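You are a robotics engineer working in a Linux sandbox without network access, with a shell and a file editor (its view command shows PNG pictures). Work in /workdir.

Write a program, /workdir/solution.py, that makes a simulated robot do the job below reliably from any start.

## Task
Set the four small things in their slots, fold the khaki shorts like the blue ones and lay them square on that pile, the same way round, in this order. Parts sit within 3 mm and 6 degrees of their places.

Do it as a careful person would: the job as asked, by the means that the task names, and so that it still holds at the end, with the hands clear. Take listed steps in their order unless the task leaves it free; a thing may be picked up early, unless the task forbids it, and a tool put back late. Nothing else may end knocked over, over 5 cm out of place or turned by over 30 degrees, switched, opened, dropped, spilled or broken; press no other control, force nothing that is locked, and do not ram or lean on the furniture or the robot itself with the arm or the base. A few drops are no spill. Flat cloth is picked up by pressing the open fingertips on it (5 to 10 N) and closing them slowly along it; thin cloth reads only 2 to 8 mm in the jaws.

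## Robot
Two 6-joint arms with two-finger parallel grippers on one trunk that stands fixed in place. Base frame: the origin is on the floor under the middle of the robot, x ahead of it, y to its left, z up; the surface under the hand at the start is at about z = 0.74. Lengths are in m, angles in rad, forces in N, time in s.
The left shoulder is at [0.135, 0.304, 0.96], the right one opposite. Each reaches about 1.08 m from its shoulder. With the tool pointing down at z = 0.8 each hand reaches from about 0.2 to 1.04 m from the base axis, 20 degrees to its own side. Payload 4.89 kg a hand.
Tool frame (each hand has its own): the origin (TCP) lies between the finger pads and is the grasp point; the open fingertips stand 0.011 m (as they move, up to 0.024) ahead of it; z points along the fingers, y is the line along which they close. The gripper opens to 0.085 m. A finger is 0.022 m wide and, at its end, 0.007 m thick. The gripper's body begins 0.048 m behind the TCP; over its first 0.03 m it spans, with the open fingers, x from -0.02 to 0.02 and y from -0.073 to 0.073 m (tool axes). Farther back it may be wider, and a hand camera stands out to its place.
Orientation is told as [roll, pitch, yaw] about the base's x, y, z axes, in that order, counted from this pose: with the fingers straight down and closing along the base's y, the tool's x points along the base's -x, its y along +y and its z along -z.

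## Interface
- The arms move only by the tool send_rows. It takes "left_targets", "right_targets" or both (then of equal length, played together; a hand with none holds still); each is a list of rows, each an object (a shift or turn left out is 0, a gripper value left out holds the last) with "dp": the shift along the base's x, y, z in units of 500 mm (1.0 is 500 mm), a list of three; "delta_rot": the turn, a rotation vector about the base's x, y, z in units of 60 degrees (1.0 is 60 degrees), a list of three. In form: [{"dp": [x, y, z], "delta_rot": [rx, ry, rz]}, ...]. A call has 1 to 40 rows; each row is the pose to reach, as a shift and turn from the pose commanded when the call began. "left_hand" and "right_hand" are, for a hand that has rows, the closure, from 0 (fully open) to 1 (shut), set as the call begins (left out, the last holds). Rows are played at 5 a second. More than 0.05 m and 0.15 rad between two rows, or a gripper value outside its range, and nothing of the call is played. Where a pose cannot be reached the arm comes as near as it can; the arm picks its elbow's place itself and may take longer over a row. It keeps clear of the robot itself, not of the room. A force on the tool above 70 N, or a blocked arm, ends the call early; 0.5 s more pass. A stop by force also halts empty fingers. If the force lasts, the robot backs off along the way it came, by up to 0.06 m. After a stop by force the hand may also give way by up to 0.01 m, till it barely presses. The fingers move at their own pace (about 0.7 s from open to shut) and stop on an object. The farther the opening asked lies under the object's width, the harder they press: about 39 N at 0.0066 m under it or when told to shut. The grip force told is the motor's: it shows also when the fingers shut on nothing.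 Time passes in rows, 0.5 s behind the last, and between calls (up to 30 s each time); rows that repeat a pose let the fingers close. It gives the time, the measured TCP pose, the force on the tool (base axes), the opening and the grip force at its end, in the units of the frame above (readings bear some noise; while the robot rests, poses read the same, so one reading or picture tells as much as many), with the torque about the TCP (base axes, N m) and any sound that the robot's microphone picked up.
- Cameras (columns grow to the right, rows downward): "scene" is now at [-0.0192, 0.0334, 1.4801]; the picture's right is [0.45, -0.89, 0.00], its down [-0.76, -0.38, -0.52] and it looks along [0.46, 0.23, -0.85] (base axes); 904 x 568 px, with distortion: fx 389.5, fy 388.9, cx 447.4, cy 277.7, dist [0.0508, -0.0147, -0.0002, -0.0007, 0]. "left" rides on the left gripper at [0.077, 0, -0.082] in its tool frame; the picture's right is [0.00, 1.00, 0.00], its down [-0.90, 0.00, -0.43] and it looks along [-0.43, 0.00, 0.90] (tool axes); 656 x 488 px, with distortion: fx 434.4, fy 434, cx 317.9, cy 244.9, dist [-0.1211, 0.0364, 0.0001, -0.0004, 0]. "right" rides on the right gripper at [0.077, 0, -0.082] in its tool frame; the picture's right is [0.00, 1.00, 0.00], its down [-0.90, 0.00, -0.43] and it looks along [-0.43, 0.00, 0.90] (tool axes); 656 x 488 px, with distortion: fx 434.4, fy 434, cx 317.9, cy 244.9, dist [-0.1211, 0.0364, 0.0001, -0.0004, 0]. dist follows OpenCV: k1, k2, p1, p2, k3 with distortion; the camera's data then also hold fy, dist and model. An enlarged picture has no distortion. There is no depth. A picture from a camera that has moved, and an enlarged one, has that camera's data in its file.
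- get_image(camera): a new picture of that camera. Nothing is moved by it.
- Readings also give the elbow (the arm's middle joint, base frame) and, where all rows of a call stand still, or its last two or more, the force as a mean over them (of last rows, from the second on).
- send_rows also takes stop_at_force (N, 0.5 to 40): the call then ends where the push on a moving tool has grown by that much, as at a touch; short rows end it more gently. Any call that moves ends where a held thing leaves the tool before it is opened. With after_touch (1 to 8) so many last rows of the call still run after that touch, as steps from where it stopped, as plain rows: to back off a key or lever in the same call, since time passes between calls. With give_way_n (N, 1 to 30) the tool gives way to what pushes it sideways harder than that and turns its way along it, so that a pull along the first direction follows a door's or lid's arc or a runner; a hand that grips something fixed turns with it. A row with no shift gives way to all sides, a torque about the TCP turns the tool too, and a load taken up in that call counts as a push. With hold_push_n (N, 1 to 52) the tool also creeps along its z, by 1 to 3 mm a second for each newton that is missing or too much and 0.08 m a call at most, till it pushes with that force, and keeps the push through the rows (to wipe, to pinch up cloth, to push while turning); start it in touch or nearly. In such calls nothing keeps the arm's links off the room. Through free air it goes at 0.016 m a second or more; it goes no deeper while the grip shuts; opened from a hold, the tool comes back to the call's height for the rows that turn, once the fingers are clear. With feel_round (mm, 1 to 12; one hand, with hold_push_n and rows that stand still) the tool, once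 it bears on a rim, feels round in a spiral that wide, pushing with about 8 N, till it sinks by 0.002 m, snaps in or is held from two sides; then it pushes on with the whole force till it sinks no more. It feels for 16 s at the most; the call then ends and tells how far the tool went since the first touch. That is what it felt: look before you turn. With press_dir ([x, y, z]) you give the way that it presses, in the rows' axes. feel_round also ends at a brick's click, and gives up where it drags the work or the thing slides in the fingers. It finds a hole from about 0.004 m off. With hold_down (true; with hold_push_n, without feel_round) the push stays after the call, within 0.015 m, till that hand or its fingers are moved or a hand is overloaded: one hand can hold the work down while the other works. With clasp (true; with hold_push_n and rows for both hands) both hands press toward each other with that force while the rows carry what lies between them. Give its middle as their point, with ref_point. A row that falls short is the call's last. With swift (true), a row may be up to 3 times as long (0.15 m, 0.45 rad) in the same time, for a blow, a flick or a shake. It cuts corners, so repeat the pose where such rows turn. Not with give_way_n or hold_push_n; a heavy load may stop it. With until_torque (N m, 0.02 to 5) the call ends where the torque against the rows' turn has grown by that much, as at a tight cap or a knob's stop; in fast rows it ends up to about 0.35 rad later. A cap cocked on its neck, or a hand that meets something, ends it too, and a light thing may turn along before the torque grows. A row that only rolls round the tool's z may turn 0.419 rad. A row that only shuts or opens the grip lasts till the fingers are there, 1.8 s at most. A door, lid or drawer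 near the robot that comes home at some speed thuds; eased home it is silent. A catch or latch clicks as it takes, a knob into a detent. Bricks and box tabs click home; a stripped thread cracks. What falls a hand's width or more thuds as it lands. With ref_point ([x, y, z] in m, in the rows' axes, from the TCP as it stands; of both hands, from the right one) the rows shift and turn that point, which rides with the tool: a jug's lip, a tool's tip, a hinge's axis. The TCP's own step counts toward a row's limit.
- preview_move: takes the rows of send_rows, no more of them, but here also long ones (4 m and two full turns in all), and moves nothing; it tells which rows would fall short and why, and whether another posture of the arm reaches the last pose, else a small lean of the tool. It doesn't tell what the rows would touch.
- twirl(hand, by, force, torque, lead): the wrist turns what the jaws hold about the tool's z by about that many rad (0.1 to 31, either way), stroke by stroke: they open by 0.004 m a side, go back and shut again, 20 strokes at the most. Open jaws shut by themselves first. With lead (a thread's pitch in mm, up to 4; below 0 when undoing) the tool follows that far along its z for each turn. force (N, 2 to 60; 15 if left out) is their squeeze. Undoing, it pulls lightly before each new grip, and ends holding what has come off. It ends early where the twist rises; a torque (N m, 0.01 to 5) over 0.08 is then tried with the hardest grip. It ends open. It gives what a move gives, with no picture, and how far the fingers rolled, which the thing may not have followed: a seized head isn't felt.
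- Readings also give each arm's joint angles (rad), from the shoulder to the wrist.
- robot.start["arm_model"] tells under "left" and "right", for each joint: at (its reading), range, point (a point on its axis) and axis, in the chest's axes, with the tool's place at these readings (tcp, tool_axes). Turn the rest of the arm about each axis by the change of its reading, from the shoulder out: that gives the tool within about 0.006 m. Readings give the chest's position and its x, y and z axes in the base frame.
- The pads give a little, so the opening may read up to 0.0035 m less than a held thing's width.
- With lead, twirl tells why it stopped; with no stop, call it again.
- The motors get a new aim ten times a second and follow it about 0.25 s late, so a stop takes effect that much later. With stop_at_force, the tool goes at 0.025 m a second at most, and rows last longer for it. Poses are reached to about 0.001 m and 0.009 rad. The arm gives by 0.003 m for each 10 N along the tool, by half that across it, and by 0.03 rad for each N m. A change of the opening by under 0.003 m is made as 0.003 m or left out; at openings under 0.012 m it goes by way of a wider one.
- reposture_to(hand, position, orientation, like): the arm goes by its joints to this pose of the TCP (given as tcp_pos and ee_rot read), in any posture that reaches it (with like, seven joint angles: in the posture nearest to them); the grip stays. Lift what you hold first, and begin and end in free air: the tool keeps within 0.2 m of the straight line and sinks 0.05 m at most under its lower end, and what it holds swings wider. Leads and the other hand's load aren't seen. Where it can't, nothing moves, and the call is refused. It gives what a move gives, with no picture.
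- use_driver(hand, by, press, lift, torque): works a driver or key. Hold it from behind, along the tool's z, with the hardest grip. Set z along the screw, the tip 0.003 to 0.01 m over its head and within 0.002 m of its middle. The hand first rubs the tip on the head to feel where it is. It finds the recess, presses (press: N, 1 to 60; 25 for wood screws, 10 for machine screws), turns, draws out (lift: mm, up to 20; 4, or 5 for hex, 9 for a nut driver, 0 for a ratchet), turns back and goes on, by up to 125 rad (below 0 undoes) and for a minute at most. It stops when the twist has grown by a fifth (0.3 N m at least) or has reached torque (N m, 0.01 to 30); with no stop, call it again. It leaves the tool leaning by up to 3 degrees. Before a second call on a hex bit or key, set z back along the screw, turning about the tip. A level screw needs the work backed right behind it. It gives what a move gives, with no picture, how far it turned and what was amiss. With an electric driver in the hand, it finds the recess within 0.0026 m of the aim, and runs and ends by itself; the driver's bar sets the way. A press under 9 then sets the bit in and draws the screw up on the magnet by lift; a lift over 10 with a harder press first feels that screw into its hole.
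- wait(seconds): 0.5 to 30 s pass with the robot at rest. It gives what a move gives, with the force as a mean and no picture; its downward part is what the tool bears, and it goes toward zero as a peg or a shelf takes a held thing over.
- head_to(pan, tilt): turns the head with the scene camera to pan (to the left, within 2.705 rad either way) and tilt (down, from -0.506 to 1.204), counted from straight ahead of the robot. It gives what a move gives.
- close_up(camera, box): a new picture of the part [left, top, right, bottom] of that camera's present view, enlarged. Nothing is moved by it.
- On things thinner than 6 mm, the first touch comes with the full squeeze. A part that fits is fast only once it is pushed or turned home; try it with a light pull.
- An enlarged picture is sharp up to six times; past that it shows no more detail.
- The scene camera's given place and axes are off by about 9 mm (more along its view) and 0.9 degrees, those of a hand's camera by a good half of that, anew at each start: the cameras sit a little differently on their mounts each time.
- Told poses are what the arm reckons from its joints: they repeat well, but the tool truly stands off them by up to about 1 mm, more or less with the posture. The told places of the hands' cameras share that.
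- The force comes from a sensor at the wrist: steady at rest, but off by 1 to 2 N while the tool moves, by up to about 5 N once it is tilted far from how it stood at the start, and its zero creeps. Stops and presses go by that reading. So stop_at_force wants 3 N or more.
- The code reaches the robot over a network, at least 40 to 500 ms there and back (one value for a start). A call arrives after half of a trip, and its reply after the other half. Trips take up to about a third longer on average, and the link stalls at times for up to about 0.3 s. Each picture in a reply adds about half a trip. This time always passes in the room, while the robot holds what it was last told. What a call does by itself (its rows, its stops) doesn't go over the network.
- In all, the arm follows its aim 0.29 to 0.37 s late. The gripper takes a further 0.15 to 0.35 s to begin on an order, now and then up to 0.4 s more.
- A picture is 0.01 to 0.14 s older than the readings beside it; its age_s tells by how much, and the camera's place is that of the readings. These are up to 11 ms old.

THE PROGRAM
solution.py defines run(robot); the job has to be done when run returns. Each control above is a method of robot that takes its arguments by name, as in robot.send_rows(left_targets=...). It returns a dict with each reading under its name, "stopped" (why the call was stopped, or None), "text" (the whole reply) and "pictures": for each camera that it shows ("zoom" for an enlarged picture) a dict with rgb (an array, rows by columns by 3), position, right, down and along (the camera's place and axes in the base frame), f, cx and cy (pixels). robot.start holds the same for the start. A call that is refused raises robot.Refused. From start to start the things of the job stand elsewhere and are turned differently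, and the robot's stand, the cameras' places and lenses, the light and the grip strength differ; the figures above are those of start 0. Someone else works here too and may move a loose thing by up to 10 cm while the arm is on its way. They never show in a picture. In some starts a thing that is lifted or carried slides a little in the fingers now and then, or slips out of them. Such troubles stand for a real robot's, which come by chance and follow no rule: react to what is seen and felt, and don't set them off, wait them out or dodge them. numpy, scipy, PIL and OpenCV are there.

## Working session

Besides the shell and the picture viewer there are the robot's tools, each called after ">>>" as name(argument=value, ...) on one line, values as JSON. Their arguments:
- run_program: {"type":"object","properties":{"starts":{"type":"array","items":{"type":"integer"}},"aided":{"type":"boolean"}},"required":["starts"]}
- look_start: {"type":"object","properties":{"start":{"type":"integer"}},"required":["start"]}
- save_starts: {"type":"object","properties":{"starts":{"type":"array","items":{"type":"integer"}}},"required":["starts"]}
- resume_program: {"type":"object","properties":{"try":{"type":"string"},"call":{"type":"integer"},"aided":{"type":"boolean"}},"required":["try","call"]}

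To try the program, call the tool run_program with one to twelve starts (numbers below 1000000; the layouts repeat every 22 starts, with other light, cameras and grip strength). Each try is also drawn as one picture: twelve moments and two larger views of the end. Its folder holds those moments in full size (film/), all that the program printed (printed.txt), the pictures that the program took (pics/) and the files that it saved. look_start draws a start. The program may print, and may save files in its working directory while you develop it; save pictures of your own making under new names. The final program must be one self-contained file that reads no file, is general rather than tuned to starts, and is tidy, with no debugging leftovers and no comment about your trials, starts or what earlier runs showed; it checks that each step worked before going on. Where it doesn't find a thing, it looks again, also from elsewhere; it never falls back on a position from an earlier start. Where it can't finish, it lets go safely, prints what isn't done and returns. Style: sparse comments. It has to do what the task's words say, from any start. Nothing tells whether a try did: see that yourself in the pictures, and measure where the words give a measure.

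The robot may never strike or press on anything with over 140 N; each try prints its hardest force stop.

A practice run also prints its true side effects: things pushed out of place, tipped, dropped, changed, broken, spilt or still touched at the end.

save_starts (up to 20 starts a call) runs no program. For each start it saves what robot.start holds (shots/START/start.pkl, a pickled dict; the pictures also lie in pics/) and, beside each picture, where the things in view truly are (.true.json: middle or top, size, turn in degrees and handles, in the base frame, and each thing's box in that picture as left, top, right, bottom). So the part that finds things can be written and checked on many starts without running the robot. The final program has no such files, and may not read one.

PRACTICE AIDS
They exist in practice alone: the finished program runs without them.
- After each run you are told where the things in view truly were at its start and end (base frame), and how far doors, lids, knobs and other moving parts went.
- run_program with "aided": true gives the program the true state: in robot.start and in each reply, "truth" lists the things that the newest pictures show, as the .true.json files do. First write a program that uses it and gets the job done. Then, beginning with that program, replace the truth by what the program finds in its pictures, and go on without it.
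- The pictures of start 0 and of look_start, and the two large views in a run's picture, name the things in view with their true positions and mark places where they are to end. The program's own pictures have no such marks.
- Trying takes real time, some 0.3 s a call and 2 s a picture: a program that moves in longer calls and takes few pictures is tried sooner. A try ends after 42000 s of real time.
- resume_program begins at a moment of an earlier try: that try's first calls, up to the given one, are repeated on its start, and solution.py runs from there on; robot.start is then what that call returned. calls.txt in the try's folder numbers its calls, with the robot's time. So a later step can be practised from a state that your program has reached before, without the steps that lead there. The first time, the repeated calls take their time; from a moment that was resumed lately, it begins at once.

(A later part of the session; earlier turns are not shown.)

```bash
cd /workdir && cat src/e_clothsee.py src/b_vision.py && cat src/m_dev1.py src/z_dev.py src/m_parts.py build.py
```

```text
# ---------------------------------------------------------------- seeing cloth

PILE_TOP = 0.772
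# the shorts' half width against the distance below the waistband
WAIST, SEAM = 0.187, ([0, 0.04, 0.1, 0.16, 0.22, 0.27, 0.33, 0.475], [0.187, 0.187, 0.216, 0.243, 0.264, 0.277, 0.289, 0.31])
# outline of folded shorts: x runs from the crease to the waistband, y toward the centre fold
FOLDED = np.array([[-0.136, 0.1525], [0.136, 0.1525], [0.136, -0.0345], [0.096, -0.0345], [0.067, -0.0485], [0.067, -0.1575], [-0.078, -0.1365], [-0.136, -0.1245]])


def greenness(view):
    """How much greener each pixel is than wood and wall, and which pixels are bluish."""
    L = logs(view.rgb, 1.2)
    green, warm = L @ np.float32([-1, 2, -1]), L[..., 0] - L[..., 2]
    lit = (L[..., 1] > np.log(22)) & ~view.hidden
    bluish = warm < np.percentile(warm[lit], 70) - 0.65
    return (green - np.percentile(green[lit & ~bluish], 25)) * (L[..., 1] > np.log(12)) * ~view.hidden, bluish


def tidy(mask, radius=2):
    return cv2.morphologyEx(cv2.morphologyEx(np.uint8(mask), cv2.MORPH_OPEN, disc(radius)), cv2.MORPH_CLOSE, disc(radius))


def biggest(mask, within=None):
    """The connected piece of a mask that has the most pixels (within a region), with its holes filled."""
    count, labels = cv2.connectedComponents(np.uint8(mask))
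    votes = np.bincount(labels.ravel() if within is None else labels[within], minlength=count + 1)[1:]
    piece = np.uint8((labels == 1 + votes.argmax()) & (votes.max() > 0))
    return cv2.drawContours(piece, cv2.findContours(piece, cv2.RETR_EXTERNAL, cv2.CHAIN_APPROX_NONE)[0], -1, 1, -1)


def khaki(view, board):
    """The shorts' pixels. The board (given by its corners) has nearly their hue, but is paler."""
    green, bluish = greenness(view)
    mask = (green > 0.115) & ~bluish
    behind = cover(view, [board]) if ((board - view.pos) @ view.R[:, 2] > 0.02).all() else np.zeros_like(mask)
    sure = cv2.erode(np.uint8(mask & ~behind), disc(4)) > 0
    light = cv2.GaussianBlur(grey(view.rgb), (0, 0), 1.2)
    if sure.sum() > 500:
        behind &= (light > 1.15 * np.percentile(light[sure], 80)) | (green < 0.8 * np.median(green[sure]))
    return tidy(mask & ~behind, 3)


def blue(view):
    green, bluish = greenness(view)
    return tidy(bluish & (green < -0.03), 3)


def polygon_distance(xy, corners):
    """Distance to a polygon's outline, below zero inside."""
    a, d = xy[..., None, :] - corners, np.roll(corners, -1, 0) - corners
    gap = np.linalg.norm(a - np.clip((a * d).sum(-1) / (d * d).sum(-1), 0, 1)[..., None] * d, axis=-1).min(-1)
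    b = a - d
    winding = np.arctan2(a[..., 0] * b[..., 1] - a[..., 1] * b[..., 0], (a * b).sum(-1)).sum(-1)
    return np.where(abs(winding) > 3, -gap, gap)


class Patch:
    """The outline of something flat that lies between two heights."""

    def __init__(self, view, mask, low, high):
        self.area = 0
        contours = cv2.findContours(mask, cv2.RETR_EXTERNAL, cv2.CHAIN_APPROX_NONE)[0]
        if contours and len(contours[0]) > 60:
            px = contours[0][::3, 0]
            free = cv2.erode(np.uint8(~view.hidden), disc(5), borderValue=0)[px[:, 1], px[:, 0]] > 0
            along = np.roll(px, -2, 0) - np.roll(px, 2, 0)
            xy, beside = (view.plane(q, high)[:, :2] for q in (px, px + along[:, ::-1] * [-0.2, 0.2]))
            facing = ((beside - xy) * (view.pos[:2] - xy)).sum(1) > 0
            xy[facing] = view.plane(px, low)[facing, :2]
            shape = cv2.moments(np.float32(1000 * xy))
            self.area, self.middle = shape["m00"] / 1e6, np.array([shape["m10"], shape["m01"]]) / max(shape["m00"], 1) / 1000
            self.ring, self.points, self.whole = xy, xy[free], free.mean() > 0.97

    def local(self, place):
        return (self.points - place[:2]) @ rot2(place[2])

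    def fit(self, yaws):
        """Place (x, y, yaw) of the folded outline that suits the patch best, and the mean misfit."""
        misfit = lambda p: polygon_distance(self.local(p)[::2], FOLDED)
        fits = [least_squares(misfit, [*(self.middle - rot2(a) @ [-0.012, 0.018]), a], x_scale=[0.01, 0.01, 0.1], loss="soft_l1", f_scale=0.004, max_nfev=20) for a in yaws]
        best = min(fits, key=lambda fit: fit.cost)
        return best.x, abs(best.fun).mean()

    def corner(self, near, a, b):
        """The corner near a point, between two edges that run from it in the directions a and b."""
        for _ in range(3):
            d = (self.points - near) @ np.c_[a, b]
            first = d[(abs(d[:, 0] - 0.03) < 0.018) & (abs(d[:, 1]) < 0.04), 1]
            second = d[(abs(d[:, 1] - 0.024) < 0.012) & (abs(d[:, 0]) < 0.05), 0]
            near = near + (np.median(first) * b if len(first) > 2 else 0) + (np.median(second) * a if len(second) > 2 else 0)
        return near if min(len(first), len(second)) > 2 and np.linalg.norm(self.points - near, axis=1).min() < 0.016 else None

    def waistband(self, yaw):
        """Left and right end of a waistband from which the shorts run in about the direction yaw."""
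        v = np.arange(0.01, 0.09, 0.01)
        model = np.vstack([np.c_[np.zeros(21), np.linspace(-WAIST, WAIST, 21)]] + [np.c_[v, side * np.interp(v, *SEAM)] for side in (-1, 1)])
        options = []
        for a in yaw + np.arange(-0.6, 0.61, 0.06):
            xy = self.points @ rot2(a)
            for middle in xy[xy[:, 0] < xy[:, 0].min() + 0.08][::2]:
                options.append((np.minimum(np.linalg.norm(middle + model[:, None] - xy[::2], axis=2).min(1), 0.035).mean(), a, rot2(a) @ middle))
        error, a, middle = min(options, key=lambda option: option[0])
        down, left = rot2(a).T
        ends = [self.corner(middle + side * WAIST * left, -side * left, down) for side in (1, -1)]
        return (*ends, error)


def hanging_tip(groups, axis, height, bite):
    """Middle of the hanging cloth a bite above its lowest point, from (view, mask) pairs grouped by viewpoint."""
    zs = height + np.arange(-0.09, 0.16, 0.005)
    X = np.stack([grid(axis, (0.16, 0.16), z, 0.005) for z in zs])
    flat = X.reshape(-1, X.shape[2], 3)
    solid = np.all([np.mean([view.sample(flat, mask) for view, mask in group], 0) > 0.5 for group in groups], 0).reshape(X.shape[:3])
    labels = label(solid)[0]
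    if not solid.any():
        return None
    solid = labels == np.bincount(labels[solid]).argmax()
    low = np.flatnonzero(solid.sum((1, 2)) > 2)
    if len(low) < 12 or low[0] == 0:
        return None
    top = low[0] + round(bite / 0.005)
    labels = label(solid[:top + 1])[0]
    lobe = labels == np.bincount(labels[low[0]][solid[low[0]]]).argmax()
    return at(X[:top + 1][lobe].mean(0), zs[top])


# ---------------------------------------------------------------- pictures

class View:
    """A picture with its camera; mount is the camera's own error (shift, rotation vector)."""

    def __init__(self, pic, mount=np.zeros(6)):
        self.rgb = np.ascontiguousarray(pic["rgb"])
        self.K = np.array([[pic["f"], 0, pic["cx"]], [0, pic.get("fy", pic["f"]), pic["cy"]], [0, 0, 1.0]])
        self.dist = np.array(pic.get("dist", np.zeros(5)), float)
        self.told = np.array(pic["position"], float), Rot.from_matrix(np.c_[pic["right"], pic["down"], pic["along"]]).as_matrix()
        self.hidden = np.zeros(self.rgb.shape[:2], bool)
        self.seat(mount)

    def seat(self, mount):
        self.pos, self.R = self.told[0] + self.told[1] @ mount[:3], self.told[1] @ turn(mount[3:])
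        return self

    def project(self, X):
        V = (np.asarray(X, float) - self.pos) @ self.R
        xy = V[..., :2] / np.maximum(V[..., 2:], 1e-3)
        r2 = np.minimum((xy ** 2).sum(-1, keepdims=True), 2.5)
        return xy * (1 + self.dist[0] * r2 + self.dist[1] * r2 ** 2) * self.K.diagonal()[:2] + self.K[:2, 2]

    def sights(self, px):
        xy = cv2.undistortPoints(np.asarray(px, float).reshape(-1, 1, 2), self.K, self.dist)[:, 0]
        d = np.c_[xy, np.ones(len(xy))]
        return d / np.linalg.norm(d, axis=1, keepdims=True)

    def rays(self, px):
        return self.sights(px) @ self.R.T

    def plane(self, px, z):
        d = self.rays(px)
        return self.pos + d * ((z - self.pos[2]) / d[:, 2])[:, None]

    def sample(self, X, image=None):
        uv = self.project(X).astype(np.float32)
        return cv2.remap(self.rgb if image is None else image, uv[..., 0], uv[..., 1], cv2.INTER_LINEAR)


def grid(centre, half, z, res, yaw=0.0):
    """Points of a level patch, indexed along its x and y."""
    xs, ys = (np.arange(-round(h / res), round(h / res) + 1) * res for h in half)
    xy = np.stack(np.meshgrid(xs, ys, indexing="ij"), -1) @ rot2(yaw).T + centre[:2]
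    return np.dstack([xy, np.full(xy.shape[:2], z)])


def box_distance(P, half):
    q = np.abs(P) - half
    return np.linalg.norm(np.maximum(q, 0), axis=-1) + np.minimum(q.max(-1), 0)


def grey(rgb):
    return rgb.astype(np.float32) @ np.float32([0.2, 0.5, 0.3])


def logs(rgb, blur=1.0):
    return np.log(cv2.GaussianBlur(rgb.astype(np.float32), (0, 0), blur) + 3)


def disc(radius):
    return cv2.getStructuringElement(cv2.MORPH_ELLIPSE, (2 * radius + 1,) * 2)


def cover(view, pieces):
    drawn = np.zeros(view.rgb.shape[:2], np.uint8)
    for piece in pieces:
        cv2.fillConvexPoly(drawn, cv2.convexHull(view.project(piece).round().astype(np.int32)), 1)
    return drawn > 0


def jaws(view, width):
    """Pixels that the hand's own fingers may cover."""
    tip = fingertip(width) + 0.002
    pieces = [[[x, side * (width / 2 + y), z] for x in (-0.013, 0.013) for y in (-0.001, thick) for z in (-0.045, end)]
              for side in (-1, 1) for thick, end in ((0.01, tip), (0.034, tip - 0.025))]
    return cover(view, view.told[0] + (np.array(pieces) - LENS) @ LENS_AXES @ view.told[1].T)


VARIANTS = {
    154: dict(), 155: dict(bite=.03, site=0), 156: dict(wipe=.008, wipe2=.009, sag=.2), 157: dict(wipe=.014, wipe2=.015), 158: dict(bite=.03, wipe=.008), 159: dict(sag=.2),
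    160: dict(bite=.022, short=.02), 163: dict(bite=.03, wipe=.014, inset=.02), 164: dict(bite=.03, inset=.035), 166: dict(), 168: dict(wipe=.008, wipe2=.009, inset=.02), 169: dict(bite=.022, short=.02, sag=.2)}


def run(robot):
    dev_open(); V.update(VARIANTS.get(dev_start(), {}))
    try:
        b = Bot(robot); kit = Kit(b)
        kit.survey()
        kit.seat_all(); trace(b, "done", kit.done)
        sh = Shorts(b, kit); t0 = b.state["clock"]; LIMIT[0] = t0 + 270
        while b.state["clock"] - t0 < 125:
            try:
                sh.attempt(0.03); trace(b, "NEAT"); break
            except Trouble as e:
                trace(b, "TROUBLE", e); sh.put_down()
        LIMIT[0] = 1e9
        b.go("left", b.shifted("left", 0.05 * UP), parked("left"), **FAST)
        kit.verify(); trace(b, "verified", kit.done)
    except Exception:
        LOG[0].write(traceback.format_exc()); print(traceback.format_exc()[-120:])


import json, os, time, traceback
LIMIT = [1e9]; LOG = [None]; T0 = time.time()
def trace(b, *a):
    if LOG[0] is None: return
    if b.state['clock'] > LIMIT[0]: raise TimeoutError
    s = b.state; r = lambda v, n=3: np.round(v, n).tolist()
    f = lambda v: r(v, 4) if isinstance(v, (np.ndarray, float, np.floating)) else v
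    if a[0] == "pic":
        LOG[1].write(json.dumps(dict(t=s["clock"], cam=a[1], mount=b.mount[a[1]].tolist(), truth=s.get("truth"), **{k: s[k] for k in s if k.endswith(("_tcp_pos", "_ee_rot", "_width", "_force"))})) + "\n"); LOG[1].flush(); return
    print(f"[{s['clock']:.1f}|{time.time() - T0:.0f}]", *map(f, a), "| L", r(s["left_tcp_pos"]), r(s["left_force"], 1), s["left_width"], "R", r(s["right_tcp_pos"]), r(s["right_force"], 1), s["right_width"], (s["stopped"] or "")[:90], file=LOG[0], flush=True)
def dev_open():
    LOG[:] = open("log.txt", "w"), open("pics.jsonl", "w")
def dev_start():
    return int(os.getcwd().split("start")[-1])
PEEK = [True]
def peek(b, cam):
    if PEEK[0]: b.look(cam)


def run(robot):
    dev_open()
    try:
        b = Bot(robot); kit = Kit(b)
        kit.survey()
        kit.seat_all(); trace(b, "done", kit.done); print("done", len(kit.done))
    except Exception:
        LOG[0].write(traceback.format_exc()); print(traceback.format_exc()[-200:])
"""build.py MAIN [final]: joins src/*.py into solution.py (or OUT); 'final' strips the lines marked # dev."""
import sys, glob, os
def text(main, final=False):
    files = sorted(glob.glob("/workdir/src/[a-l]_*.py")) + [f"/workdir/src/{main}.py"] + ([] if final else ["/workdir/src/z_dev.py"])
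    s = "".join(open(f).read() for f in files)
    return "".join(l for l in s.splitlines(True) if not (final and l.rstrip().endswith("# dev")))
if __name__ == "__main__":
    open(os.environ.get("OUT", "/workdir/solution.py"), "w").write(text(sys.argv[1], len(sys.argv) > 2))
```

```bash
cd /workdir && cat src/d_parts.py
```

```text
class Kit:
    """Finds the caddy and seats the parts with the left hand."""

    def __init__(self, bot):
        self.bot = bot
        self.caddy = None
        self.edge = None
        self.lying = {}
        self.failed = []
        self.done, self.felt = set(), set()

    def world(self, xy, z):
        return at(self.caddy[:2] + rot2(self.caddy[2]) @ xy, z)

    def local(self, xy):
        return (xy[..., :2] - self.caddy[:2]) @ rot2(self.caddy[2])

    def in_caddy(self, p):
        return box_distance(self.local(p), np.array([0.062, 0.095])) < 0

    def survey(self):
        b = self.bot
        b.move({h: parked(h) for h in HANDS}, grip={h: 0.085 for h in HANDS}, **FAST)
        for pan, tilt in ((0.15, 0.85), (-0.3, 0.9), (0.5, 0.8), (0.0, 0.55), (0.0, 1.15)):
            b.call("head_to", pan=pan, tilt=tilt)
            self.caddy, score = find_caddy(b.look("scene"), [0.7, 0.1], (0.55, 0.6), np.arange(-np.pi, np.pi, 0.12), 0.003)
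            if score > 0.62 and self.calibrate("left"):
                self.find_edge()
                for h in HANDS:
                    b.go(h, b.shifted(h, 0.05 * UP), parked(h), **FAST)
                    if h == "left":
                        self.calibrate("right")
                return
        raise Trouble("the caddy wasn't found")

    def caddy_in(self, view):
        place, score = find_caddy(view, self.caddy, (0.15, 0.17), self.caddy[2] + np.arange(-0.12, 0.13, 0.03), 0.0012)
        return slot_edges(view, place) if score > 0.6 else {}

    def calibrate(self, h):
        """Measures how the hand's camera sits on its mount, from views of the empty slots."""
        b, shots = self.bot, []
        for offset, distance, swivel, slant in (((0, 0), 0.24, -1.2, 0.35), ((0, 0), 0.24, 1.2, 0.35), ((0.03, 0), 0.36, 0, 0.1), ((-0.14, 0), 0.4, 0.4 * SIDE[h], 0)):
            b.go(h, eye(h, self.world(offset, RIM), distance, swivel, slant), **FAST)
            view = b.look(h)
            edges = self.caddy_in(view)
            if edges:
                shots.append((view, edges))
        if len(shots) < 3:
            return False
        mount, caddy, error = calibrate(shots, self.caddy)
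        trace(b, "calibrated", h, mount, caddy, error, len(shots))  # dev
        if error < 0.0005:
            b.mount[h], self.caddy = mount, caddy if h == "left" else self.caddy
        return error < 0.0005

    def relocate(self):
        """Measures the caddy's place anew by its empty slots."""
        self.bot.go("left", eye("left", at(self.caddy, RIM), 0.24, 0.4, 0.2), **FAST)
        view, known = self.bot.look("left"), self.caddy
        edges = slot_edges(view, known, set(PARTS) - self.done)
        if edges:
            self.caddy = least_squares(lambda p: 1000 * np.r_[slot_misfit(view, edges, p), 0.02 * (p - known)], known, x_scale=0.005, loss="soft_l1", f_scale=0.3).x
        trace(self.bot, "relocated", self.caddy - known, list(edges))  # dev

    def find_edge(self):
        """The bench's front edge, along the caddy's x."""
        view = self.bot.look("left")
        X = grid(self.world([-0.27, 0], 0), (0.07, 0.26), TABLE, 0.001, self.caddy[2])
        top = view.sample(X, logs(view.rgb) @ np.float32([3, 0.5, -3]))[:, abs(self.local(X[0])[:, 1]) > 0.12]
        step = np.median(cv2.filter2D(top, -1, np.sign(np.arange(-12.0, 13))[:, None]), axis=1)
        self.edge = self.local(X[step.argmax(), 0])[0]
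        trace(self.bot, "edge", self.edge)  # dev

    def slot(self, name):
        size, middle = PARTS[name]
        return self.world(middle, FLOOR + size[2] / 2), spin(self.caddy[2] + np.pi / 2)

    def search(self, names):
        """Looks over the bench till each named part has been seen."""
        b, names = self.bot, sorted(names)
        allowed = lambda xy: self.local(xy)[..., 0] > self.edge - 0.01
        for offset, distance, swivel in (((-0.12, 0), 0.4, 0.4), ((-0.1, 0.12), 0.36, -0.5), ((-0.1, -0.14), 0.36, 1.1), ((0.05, 0), 0.5, 0)):
            b.go("left", eye("left", self.world(offset, BOARD), distance, swivel, 0), grip=0.085, **FAST)
            view = b.look("left")
            for name in list(names):
                near, score = spot(view, name, allowed)
                seen = score > 0.09 and outline(view, name, near)
                trace(b, "spot", name, near, score)  # dev
                if seen:
                    self.lying[name] = near, view.plane(cv2.findNonZero(np.uint8(seen[0]))[::5, 0], near[2])[:, :2]
                    names.remove(name)
            if not names:
                break
        return not names

    def inspect(self, name, near, twist=0.0):
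        """Pose of a part from two close views, with its z as far up as its shape allows."""
        views = []
        for swivel, slant in ((0.9, 0.4), (-0.3, 0.5)):
            self.bot.go("left", eye("left", near, 0.2, swivel + twist, slant), grip=0.085, **FAST)
            views.append(self.bot.look("left"))
        fit = fit_part(name, views, near, RIM if self.in_caddy(near) else 0)
        trace(self.bot, "fit", name, *((fit[0], np.degrees(heading(fit[1][:, 0])), np.degrees(np.arccos(abs(fit[1][2, 2]))), fit[2]) if fit else ()))  # dev
        if fit is None or fit[2] > 2.5 or not (FLOOR + 0.002 if self.in_caddy(fit[0]) else TABLE) < fit[0][2] < RIM + 0.03:
            return None
        p, R, _ = fit
        R = max((R @ turn([a, 0, 0]) for a in np.arange(0, 2 * np.pi, np.pi / 2 if name == "chalk" else np.pi)), key=lambda Q: Q[2, 2])
        return p, R

    def seated(self, name, p, R):
        """A part that was felt to sink into its slot need only be seen there."""
        goal, Q = self.slot(name)
        off = np.linalg.norm((p - goal)[:2])
        square = (name == "tape" or abs(R[:, 0] @ Q[:, 1]) < 0.1) and R[2, 2] > np.cos(0.11)
        return off < 0.005 if name in self.felt else square and off < 0.003 and p[2] < goal[2] - 0.001

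    def ground(self, P, name):
        """Height of what stands under each point, leaving out the named part."""
        xy = self.local(P)
        z = np.where(box_distance(xy + [0.078, 0], np.array([0.145, 0.11])) < 0.003, BOARD, TABLE)
        z = np.where(box_distance(xy, np.array([0.062, 0.095])) < 0.003, RIM, z)
        for other, (_, points) in self.lying.items():
            if other != name:
                z = np.where(np.linalg.norm(P[:, None, :2] - points, axis=2).min(1) < 0.004, RIM + 0.015, z)
        return z

    def grips(self, name, p, R, size, swivels, tilts):
        """Ways to take a box by its top: (cost, TCP, tool axes, width)."""
        for a, tilt in product(swivels, tilts):
            Q = R @ spin(a) @ DOWN @ turn([0, tilt, 0])
            width = size[0] if abs(np.sin(a)) > 0.7 else size[1]
            tip = p + R[:, 2] * (0.0085 + 0.011 * abs(np.sin(tilt)) - size[2] / 2)
            corners = tip + np.array([[x, side * (width / 2 + y), 0] for x in (-0.011, 0, 0.011) for side in (-1, 1) for y in (0.003, 0.009, 0.015)]) @ Q.T
            lack = max(0, (self.ground(corners, name) + 0.0015 - corners[:, 2]).max())
            tcp = tip + lack * R[:, 2] / R[2, 2] - fingertip(width) * Q[:, 2]
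            tried = sum(np.linalg.norm(tcp - q) < 0.01 and angle(Q, R_) < 0.14 for q, R_ in self.failed)
            if lack < size[2] - 0.013 and reaches("left", tcp + 0.05 * UP, Q):
                yield 2 * abs(tilt) + 10 * width + 300 * lack + 0.2 * abs(posture("left", tcp, Q)[2]) + tried, tcp, Q, width

    def spare_place(self, name):
        spots = [self.world([x, y], BOARD) for x in (-0.15, -0.135, -0.165, -0.12, -0.18) for y in (0, 0.02, -0.02, 0.04, -0.04, 0.06, -0.06)]
        others = np.vstack([points for other, (_, points) in self.lying.items() if other != name] + [self.caddy[None, :2]])
        return max(spots, key=lambda p: min(0.07, np.linalg.norm(others - p[:2], axis=1).min()))

    def plan(self, name, p, R):
        """Grip and release for the part's next move: to its slot if it lies flat, else flat onto the board."""
        size = np.array(PARTS[name][0])
        halves, twelfths = np.array([0, np.pi]), np.arange(12) * np.pi / 6
        swivels = {"tape": twelfths, "magnet": halves + np.pi / 2}.get(name, twelfths[::3])
        spare, (slot, square) = self.spare_place(name) + UP * size[2] / 2, self.slot(name)
        jobs = []
        if R[2, 2] < np.cos(0.95):
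            R = max((R @ turn([a, 0, 0]) for a in (-np.pi / 2, np.pi / 2)), key=lambda Q: Q[2, 2])
            goals = [(spare + 0.003 * UP, spin(a) @ turn([over, 0, 0])) for a in twelfths for over in (-1.25, 1.25)]
            jobs.append((self.grips(name, p, R, size[[0, 2, 1]], halves + np.pi / 2, [-0.35]), goals))
        else:
            if R[2, 2] > np.cos(0.14) and not self.in_caddy(p):
                R = spin(heading(R[:, 0]))
                p = at(p, min((z + size[2] / 2 for z in (TABLE, BOARD)), key=lambda z: abs(z - p[2])))
                goals = [(slot, square @ spin(a)) for a in (twelfths if name == "tape" else halves)]
                jobs.append((self.grips(name, p, R, size, swivels, [0, -0.15, -0.3, -0.42]), goals))
            jobs.append((self.grips(name, p, R, size, swivels, [0, -0.3, 0.3, -0.55, 0.55]), [(spare, square @ spin(a)) for a in halves]))
        for grips, goals in jobs:
            options = []
            for (cost, tcp, Q, width), (goal, G) in product(grips, goals):
                end = goal + G @ R.T @ (tcp - p), G @ R.T @ Q
                if min(Q[2, 0], end[1][2, 0]) > -0.45 and reaches("left", end[0] + 0.03 * UP, end[1]):
                    options.append((cost + 0.2 * abs(posture("left", *end)[2]), (tcp, Q), end, width, goal))
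            for _, start, end, width, goal in sorted(options, key=lambda option: option[0])[:30]:
                if self.bot.clear("left", *start) and self.bot.clear("left", *end):
                    return start, end, width, goal
        return None

    def lower(self, p, R):
        """Sets the held part down. Where it bears on a slot's rim, it is tried a little to each side."""
        b, h = self.bot, "left"
        for i, (along, across) in enumerate(((0, 0), (1.4, 0), (-1.4, 0), (0, 1.2), (0, -1.2), (2.6, 0), (-2.6, 0), (0, 0))):
            q = p + 0.001 * (along * unit(at(R[:, 0], 0)) + across * R[:, 1])
            if i:
                b.go(h, b.shifted(h, 0.003 * UP), (q + 0.01 * UP, R))
            b.go(h, (q - 0.002 * UP, R), step=0.0025, stop_at_force=4)
            trace(b, "lowered", b.measured(h)[0] - p)  # dev
            if not self.in_caddy(p) or b.measured(h)[0][2] - p[2] < 0.0035:
                return True
        return False

    def shift(self, start, end, width):
        """Takes a part at one pose of the hand and sets it down at another. Returns whether it arrived, and went all the way down."""
        b, h, carried = self.bot, "left", False
        above = lambda pose, by: (pose[0] + by * UP, pose[1])
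        before = lambda by: (start[0] - by * start[1][:, 2], start[1])
        b.go(h, above(before(0.03), 0.04), before(0.022), grip=min(0.085, width + 0.016), **FAST)
        if not b.go(h, start, stop_at_force=8):
            b.jaw(h, width - 0.006, rest=1)
            trace(b, "gripped", width)  # dev
            if abs(b.width(h) - width + 0.0015) < 0.003:
                cruise = max(start[0][2], end[0][2]) + 0.03
                slipped = b.go(h, (at(start[0], cruise), start[1]), (at(end[0], cruise), end[1]), above(end, 0.012), swing=0.25, rest=1)
                carried = not slipped and b.width(h) > width - 0.005
        down = carried and self.lower(*end) and b.width(h) > width - 0.005
        if not carried:
            self.failed.append(start)
        b.jaw(h, min(0.085, width + 0.012))
        b.go(h, b.shifted(h, 0.04 * UP - 0.01 * b.pose[h][1][:, 2]), rows=2)
        return carried, down

    def settle(self, name, near):
        nudged = False
        for attempt in range(10):
            pose = None
            for twist in ((0, 0.6), (0.5, -0.5), (-0.5, 0))[attempt // 2 % 3]:
                pose = pose or (None if near is None else self.inspect(name, near, twist))
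            if pose is None:
                self.lying.pop(name, None)
                self.search(set(PARTS) - self.done)
                near = self.lying.get(name, [None])[0]
                continue
            self.lying[name] = pose[0], (pose[0] + grid([0, 0], np.array(PARTS[name][0][:2]) / 2, 0, 0.004).reshape(-1, 3) @ pose[1].T)[:, :2]
            if self.seated(name, *pose):
                self.done.add(name)
                return
            if nudged and not self.in_caddy(pose[0]):
                self.relocate()
            plan = self.plan(name, *pose)
            trace(self.bot, "plan", name, *((plan[0][0], plan[1][0], plan[2], plan[0][1][:, 2], plan[1][1][:, 2]) if plan else ()))  # dev
            near = pose[0] + 0.005 * UP
            if plan:
                nudged |= self.in_caddy(pose[0])
                carried, down = self.shift(*plan[:3])
                (self.felt.add if down else self.felt.discard)(name)
                near = plan[3] + 0.005 * UP if carried else None

    def seat_all(self):
        """Seats the parts, those in the middle of the board first."""
        guess = lambda name: self.lying.get(name, [None])[0]
        for _ in range(2):
            todo = [name for name in PARTS if name not in self.done]
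            if todo:
                self.search(todo)
            for name in sorted(todo, key=lambda name: 1 if guess(name) is None else np.linalg.norm(self.local(guess(name)) + [0.13, 0])):
                self.settle(name, guess(name))

    def verify(self):
        """Looks whether the seated parts are still in their slots."""
        for name in sorted(self.done):
            pose = self.inspect(name, self.slot(name)[0]) or self.inspect(name, self.slot(name)[0], 0.6)
            if pose is None or not self.seated(name, *pose):
                self.done.remove(name)
# NOTES (dev only)
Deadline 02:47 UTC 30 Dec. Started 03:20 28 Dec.
## Sim facts
- run_program: starts in ONE call run in parallel; separate calls are sequential; call blocks me. Output ~900 tokens/start.
- Cloth awake => ~30x slower than real time; asleep ~2x. Program CPU time counts as sim time.
- Program runs in /workdir/runs/NNN_startS (cwd), can import /workdir/dev/*.py during development.
- get_image returns rep["pictures"][cam]; send_rows returns no pictures. truth updated with get_image (aided).
## Scene (same bench, robot stand shifts). Board centre per layout:
0 (.395,.03) 1 (.495,.03) 2 (.395,.13) 3 (.445,.18) 4 (~.795,.13) 5 (.745,.08) 6 (.495,.08) 7,8,11,19,20 (.445,.08) 9,13 (.395,.13) 10,18 (.495,.13) 12,15 (.845,.08) 14 (.495,.23) 16 (.745,.08) 17 (.495,.08) 21 (.445,.18)
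```

```bash
cd /workdir && ls runs | tail -20; ls runs/015_start163; tail -30 runs/015_start163/calls.txt | cut -c1-260; grep -n ASTRAY runs/015_start16[039]/log.txt | cut -c1-200 | head -20
```

```text
014_start54
014_start55
014_start56
014_start57
014_start63
014_start64
014_start65
015_start154
015_start155
015_start156
015_start157
015_start158
015_start159
015_start160
015_start163
015_start164
015_start166
015_start168
015_start169
016_start154
calls.txt
film
film.png
log.txt
pics
pics.jsonl
printed.txt
solution.py
236 328.8 s get_image
237 331.0 s send_rows
238 331.1 s get_image
239 333.7 s send_rows
240 333.8 s get_image
241 336.0 s send_rows
242 336.1 s get_image
243 337.3 s send_rows
244 337.5 s get_image
245 340.5 s send_rows
246 342.5 s send_rows
247 345.8 s send_rows
248 348.0 s send_rows
249 349.3 s send_rows
250 351.2 s send_rows
251 351.3 s get_image
252 353.1 s send_rows
253 353.2 s get_image
254 355.0 s send_rows
255 355.2 s get_image
256 356.9 s send_rows
257 357.1 s get_image
258 359.6 s send_rows
259 359.8 s get_image
260 361.5 s send_rows
261 361.7 s get_image
262 363.5 s send_rows
263 363.7 s get_image
264 365.4 s send_rows
265 365.6 s get_image
runs/015_start160/log.txt:47:[229.1|2891] ASTRAY left [0.6267, 0.088, 1.005] 0.0505 | L [0.537, 0.154, 0.945] [2.1, -0.9, 3.1] 0.0852 R [0.621, 0.001, 1.64] [-0.7, -2.3, -5.4] 0.0029 
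runs/015_start160/log.txt:49:[233.8|2975] ASTRAY left [0.5273, 0.1717, 0.9431] 0.0092 | L [0.555, 0.15, 0.945] [2.9, -0.7, 3.1] 0.0847 R [0.621, 0.001, 1.64] [1.0, -3.1, -3.8] 0.0029 
runs/015_start160/log.txt:67:[338.5|5419] ASTRAY left [1.0168, 0.2235, 0.8348] 0.0045 | L [0.989, 0.25, 0.775] [-0.1, 0.4, 0.1] 0.06 R [0.89, 0.139, 0.78] [-0.2, -0.7, 0.5] 0.0605 
runs/015_start160/log.txt:68:[338.5|5419] ASTRAY right [0.9117, 0.1183, 0.8383] 0.0091 | L [0.989, 0.25, 0.775] [-0.1, 0.4, 0.1] 0.06 R [0.89, 0.139, 0.78] [-0.2, -0.7, 0.5] 0.0605 
runs/015_start163/log.txt:60:[313.3|4958] ASTRAY left [0.8726, 0.8119, 0.8] 0.7497 | L [0.325, 0.831, 1.188] [-0.2, -1.8, -1.7] 0.0039 R [0.325, 0.249, 1.199] [0.1, 1.6, -0.1] 0.0027 
runs/015_start163/log.txt:61:[313.3|4958] ASTRAY right [0.8566, 0.2695, 0.8] 0.7708 | L [0.325, 0.831, 1.188] [-0.2, -1.8, -1.7] 0.0039 R [0.325, 0.249, 1.199] [0.1, 1.6, -0.1] 0.0027 
runs/015_start163/log.txt:62:[316.4|5027] ASTRAY left [0.3074, 0.831, 1.3356] 0.0042 | L [0.321, 0.831, 1.218] [-0.2, -0.5, -0.7] 0.0601 R [0.324, 0.249, 1.207] [-0.3, 0.3, 1.0] 0.0597 
runs/015_start163/log.txt:63:[316.4|5027] ASTRAY right [0.3082, 0.247, 1.3464] 0.0 | L [0.321, 0.831, 1.218] [-0.2, -0.5, -0.7] 0.0601 R [0.324, 0.249, 1.207] [-0.3, 0.3, 1.0] 0.0597 
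runs/015_start163/log.txt:73:[345.8|5117] ASTRAY left [0.7272, 0.5407, 1.2262] 0.0041 | L [0.714, 0.54, 1.177] [0.2, 0.3, 0.3] 0.0846 R [0.42, -0.6, 1.13] [0.8, 1.1, 0.4] 0.085 
runs/015_start169/log.txt:55:[280.9|4423] ASTRAY left [0.9051, -0.1405, 1.28] 0.024 | L [0.905, -0.148, 1.274] [2.8, -15.4, -6.7] 0.0051 R [0.933, -0.327, 1.252] [-5.4, 18.0, 4.5] 0.0033 
runs/015_start169/log.txt:56:[280.9|4423] ASTRAY right [0.934, -0.334, 1.2482] 0.0157 | L [0.905, -0.148, 1.274] [2.8, -15.4, -6.7] 0.0051 R [0.933, -0.327, 1.252] [-5.4, 18.0, 4.5] 0.0033 
runs/015_start169/log.txt:58:[286.0|4568] ASTRAY left [0.5751, -0.0723, 1.0] 0.0257 | L [0.574, -0.066, 1.007] [-0.2, -4.4, -0.1] 0.0045 R [0.576, -0.239, 0.997] [0.9, 5.1, -0.3] 0.0033 
runs/015_start169/log.txt:60:[290.6|4705] ASTRAY right [0.9251, -0.2323, 0.785] 0.0194 | L [0.926, -0.071, 0.785] [-0.8, -0.2, -0.1] 0.0045 R [0.926, -0.24, 0.782] [-0.9, 0.3, 0.2] 0.0033 
runs/015_start169/log.txt:61:[294.3|4832] ASTRAY left [0.9951, -0.0723, 0.8442] 0.0063 | L [0.953, -0.07, 0.784] [-0.8, 0.5, 0.2] 0.0603 R [0.966, -0.24, 0.773] [-0.5, 0.2, -0.7] 0.0597 
runs/015_start169/log.txt:62:[294.3|4832] ASTRAY right [0.9963, -0.2399, 0.8328] 0.002 | L [0.953, -0.07, 0.784] [-0.8, 0.5, 0.2] 0.0603 R [0.966, -0.24, 0.773] [-0.5, 0.2, -0.7] 0.0597 
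```

```bash
cd /workdir && grep -rhi "short" runs/*/printed.txt runs/*/log.txt 2>/dev/null | grep -vi "shorts" | cut -c1-420 | sort | uniq -c | sort -rn | awk '{print}' | cut -c1-420 | shuf -n 14 --random-source=<(yes); cat src/m_prev.py; cat dev/lg.py dev/pk.py
```

```text
      1 {'stopped': None, 'text': 'left hand would fall short: row 1 (row 1: joint 3 at its end (1 is at the shoulder); short by 0.391 m and 0.122 rad; no clear posture reaches the last pose from here)', 'left hand would fall short': 'row 1 (row 1: joint 3 at its end (1 is at the shoulder); short by 0.391 m and 0.122 rad; no clear posture reaches the last pose from here)'}
      1 {'stopped': None, 'text': 'left hand would fall short: row 2 (row 2: the arm would meet the other arm; short by 0.011 m and 0.052 rad; no clear posture reaches the last pose from here; it does with the tool turned by [-0.105, 0.209, 0.122] rad about the base axes)', 'left hand would fall short': 'row 2 (row 2: the arm would meet the other arm; short by 0.011 m and 0.052 rad; no clear posture reaches the last 
      1 [0.279, -0.095, 0.785] 0.78 ['every row is in reach', 'every row is in reach', 'every row is in reach', 'left hand would fall short: row 2 (row 2: the arm would meet the other arm; short by 0.014 m and 0.07 rad; no clear posture reaches the last pose from']
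      1 [0.25, 0.17, 0.785] 0.0 ['every row is in reach', 'every row is in reach', "left hand would fall short: row 2 (row 2: the arm would meet the robot's body; short by 0.027 m and 0.105 rad; no clear posture reaches the last pose ", "left hand would fall short: row 2 (row 2: the arm would meet the robot's body; short by 0.043 m and 0.209 rad; no clear posture reaches the last pose "]
      1 [0.25, 0.17, 0.785] 4.71 ['every row is in reach', "left hand would fall short: row 2 (row 2: the arm would meet the robot's body; short by 0.01 m and 0.052 rad; no clear posture reaches the last pose f", "left hand would fall short: row 2 (row 2: the arm would meet the robot's body; short by 0.024 m and 0.192 rad; no clear posture reaches the last pose ", "left hand would fall short: row 2 (row 2: the arm wo
      1 [0.25, 0.17, 0.785] 5.5 ['every row is in reach', "left hand would fall short: row 2 (row 2: the arm would meet the robot's body; short by 0.028 m and 0.14 rad; no clear posture reaches the last pose f", "left hand would fall short: row 2 (row 2: the arm would meet the robot's body; short by 0.048 m and 0.279 rad; no clear posture reaches the last pose ", "left hand would fall short: row 2 (row 2: the arm wou


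def run(robot):
    dev_open()
    try:
        b = Bot(robot); out = open("probe.txt", "w")
        def pv(*stops):
            args = {h + "_targets": [b.row(h, *s[h]) for s in stops] for h in stops[0]}
            return robot.preview_move(**args)["text"]
        b.move({h: parked(h) for h in HANDS}, **FAST)
        b.move({"right": level("right", TOP, 1.57), "left": beside("left")}, **FAST)
        R = aim(-0.45, 1.13); b.go("left", (at([.635, .01], .97) - R @ (LENS + 0.3 * LENS_AXES[:, 2]), R), **FAST)
        print(b.state["text"][:300], file=out)
        seen = set()
        for az in (0.7, 1.0, 1.3):
            for tilt in (1.57, 1.3):
                for back in (.11, .07):
                    line = ""
                    for x in (.53, .58, .63, .68, .73):
                        for y in (-.08, 0, .08):
                            R = aim(-az, tilt); p = np.array([x, y, 1.0]); under = p - .062 * UP
                            t = pv({"left": (under - back * R[:, 2], R)}, {"left": (under, R)}, {"left": (p, R)})
                            line += "." if "every row is in reach" in t else "M" if "would meet" in t else "x"
                            key = "".join(c for c in t if not c.isdigit())[:150]
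                            if key not in seen: seen.add(key); print(x, y, t, file=out)
                        line += " "
                    print("TIP", az, tilt, back, line, file=out, flush=True)
        b.move({h: (np.array([.58, .3 * SIDE[h], 1.55]), aim(0, 0.9, 1.57 * SIDE[h])) for h in HANDS}, **FAST)
        for tilt in (.25, 0, -.2):
            for z in (1.28, 1.15):
                line = ""
                for x in (.24, .28, .32, .36, .40, .44):
                    for y in (.44, .5, .55, .6, .65):
                        axes = {"left": aim(0, tilt, 1.2), "right": aim(0.5 * tilt, tilt, 0.5 * tilt - 1.57)}
                        P = {h: np.array([x, y + .3 * SIDE[h], z]) for h in HANDS}
                        t = pv({h: (P[h], leaned(h, P[h], axes[h])) for h in HANDS})
                        line += "." if "every row is in reach" in t else "M" if "would meet" in t else "x"
                        key = "".join(c for c in t if not c.isdigit())[:150]
                        if key not in seen: seen.add(key); print(x, y, t, file=out)
                    line += " "
                print("LAY", tilt, z, line, file=out, flush=True)
    except Exception:
        print(traceback.format_exc()[-400:])
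"""lg.py RUN starts [skip-tags] : compact cloth log"""
import sys,re,glob
run=sys.argv[1]; skip=set((sys.argv[3] if len(sys.argv)>3 else "touch,hoisted,swapped").split(","))
for s in (sys.argv[2].split(",") if sys.argv[2]!="all" else [p.split("start")[-1] for p in sorted(glob.glob(f"/workdir/runs/{run}_start*"))]):
    print("==",s,"layout",int(s)%22); on=False; out=[]
    for l in open(f"/workdir/runs/{run}_start{s}/log.txt"):
        m=re.match(r"\[([\d.]+)\|\d+\] (\S+)(.*?)\| L (\[.*?\]) (\[.*?\]) (\S+) R (\[.*?\]) (\[.*?\]) (\S+) ?(.*)",l)
        if not m:
            if on and "Error" in l: out.append(l.strip()[:80])
            continue
        t,tag,rest,lp,lf,lw,rp,rf,rw,st=m.groups()
        if tag=="done": on=True
        if not on or tag in skip or tag in("fit",): continue
        rest=re.sub(r"0\.(\d{3})\d",r".\1",rest.strip()).replace(", ",",")
        if tag=="done" or tag=="verified": rest=str(rest.count("'")//2)
        w=f" w{float(lw)*1e3:.1f}/{float(rw)*1e3:.1f}" if tag in("grabbed","took","pinch","halved","hanging","legs","landed","drawn","TROUBLE","pack") else ""
        out.append(f"{float(t):.0f} {tag} {rest}{w}"+(" "+st[:70] if tag in("STOPPED",) else ""))
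    print("; ".join(out))
"""pk.py RUN COLS W 'tag[:k[:nth]],...' starts : montage of the picture taken k pictures after (k>=0) / before (k<0) the nth trace line with that tag"""
import sys,re,json,glob,os,numpy as np,cv2
def pics(run,s):
    d=f"/workdir/runs/{run}_start{s}"; P=[json.loads(l) for l in open(d+"/pics.jsonl")]
    F=sorted(glob.glob(d+"/pics/*.png"),key=lambda f:int(os.path.basename(f).split("_")[0]))
    return d,P,F
def find(run,s,spec):
    d,P,F=pics(run,s); F=F[len(F)-len(P):]
    tag,k,n=(spec.split(":")+["-1","0"][len(spec.split(":"))-1:])[:3]; tag=tag.replace("_"," "); k=int(k); n=int(n)
    L=[l for l in open(d+"/log.txt")]; L=L[next((i for i,l in enumerate(L) if "] done" in l),0):]
    T=[float(l[1:].split("|")[0]) for l in L if re.match(r"\[[\d.]+\|\d+\] "+tag+r"( \[| [\d|lrN-]|  |$)",l) or (tag=="TROUBLE" and "] TROUBLE" in l)]
    if not -len(T)<=n<len(T): return None,None
    i=sum(p["t"]<=T[n]+0.051 for p in P)+k
    if k>=0 and i>0 and P[i-1]["t"]>T[n]-0.051: i-=1
    return (F[i],P[i]) if 0<=i<len(F) else (None,None)
if __name__=="__main__":
    run,cols,W=sys.argv[1],int(sys.argv[2]),int(sys.argv[3]); H=W*488//656; ims=[]
    for s in sys.argv[5].split(","):
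        for spec in sys.argv[4].split(","):
            s_,*n=s.split(":"); sp=spec if not n else ":".join((spec.split(":")+["-1"])[:2]+n)
            f,p=find(run,s_,sp); im=np.zeros((H,W,3),np.uint8)
            if f:
                im=cv2.imread(f)
                if im.shape[1]>700: im=im[:,70:834]
                im=cv2.resize(im,(W,H),interpolation=cv2.INTER_AREA); im=np.uint8(np.clip(im*(170/max(60,np.percentile(im,85))),0,255))
            cv2.putText(im,f"{s} {spec}",(3,14),0,.45,(255,255,0),1); ims.append(im)
    ims+=[ims[0]*0]*(-len(ims)%cols)
    cv2.imwrite("/workdir/pics/m.png",np.vstack([np.hstack(ims[i:i+cols]) for i in range(0,len(ims),cols)]))
```

```bash
cd /workdir && python3 dev/lg.py 015 160 169 | cut -c1-210
```

```text
== 160 layout 6
149 done 4; 153 found left [.462,.583] 0.039 [.462,.583]; 158 grabbed left w9.6/85.2; 163 STOPPED  stopped in row 18 (left hand): the held thing left the tool; the comma; 166 hoisted left; 166 TROUBLE the cloth
```

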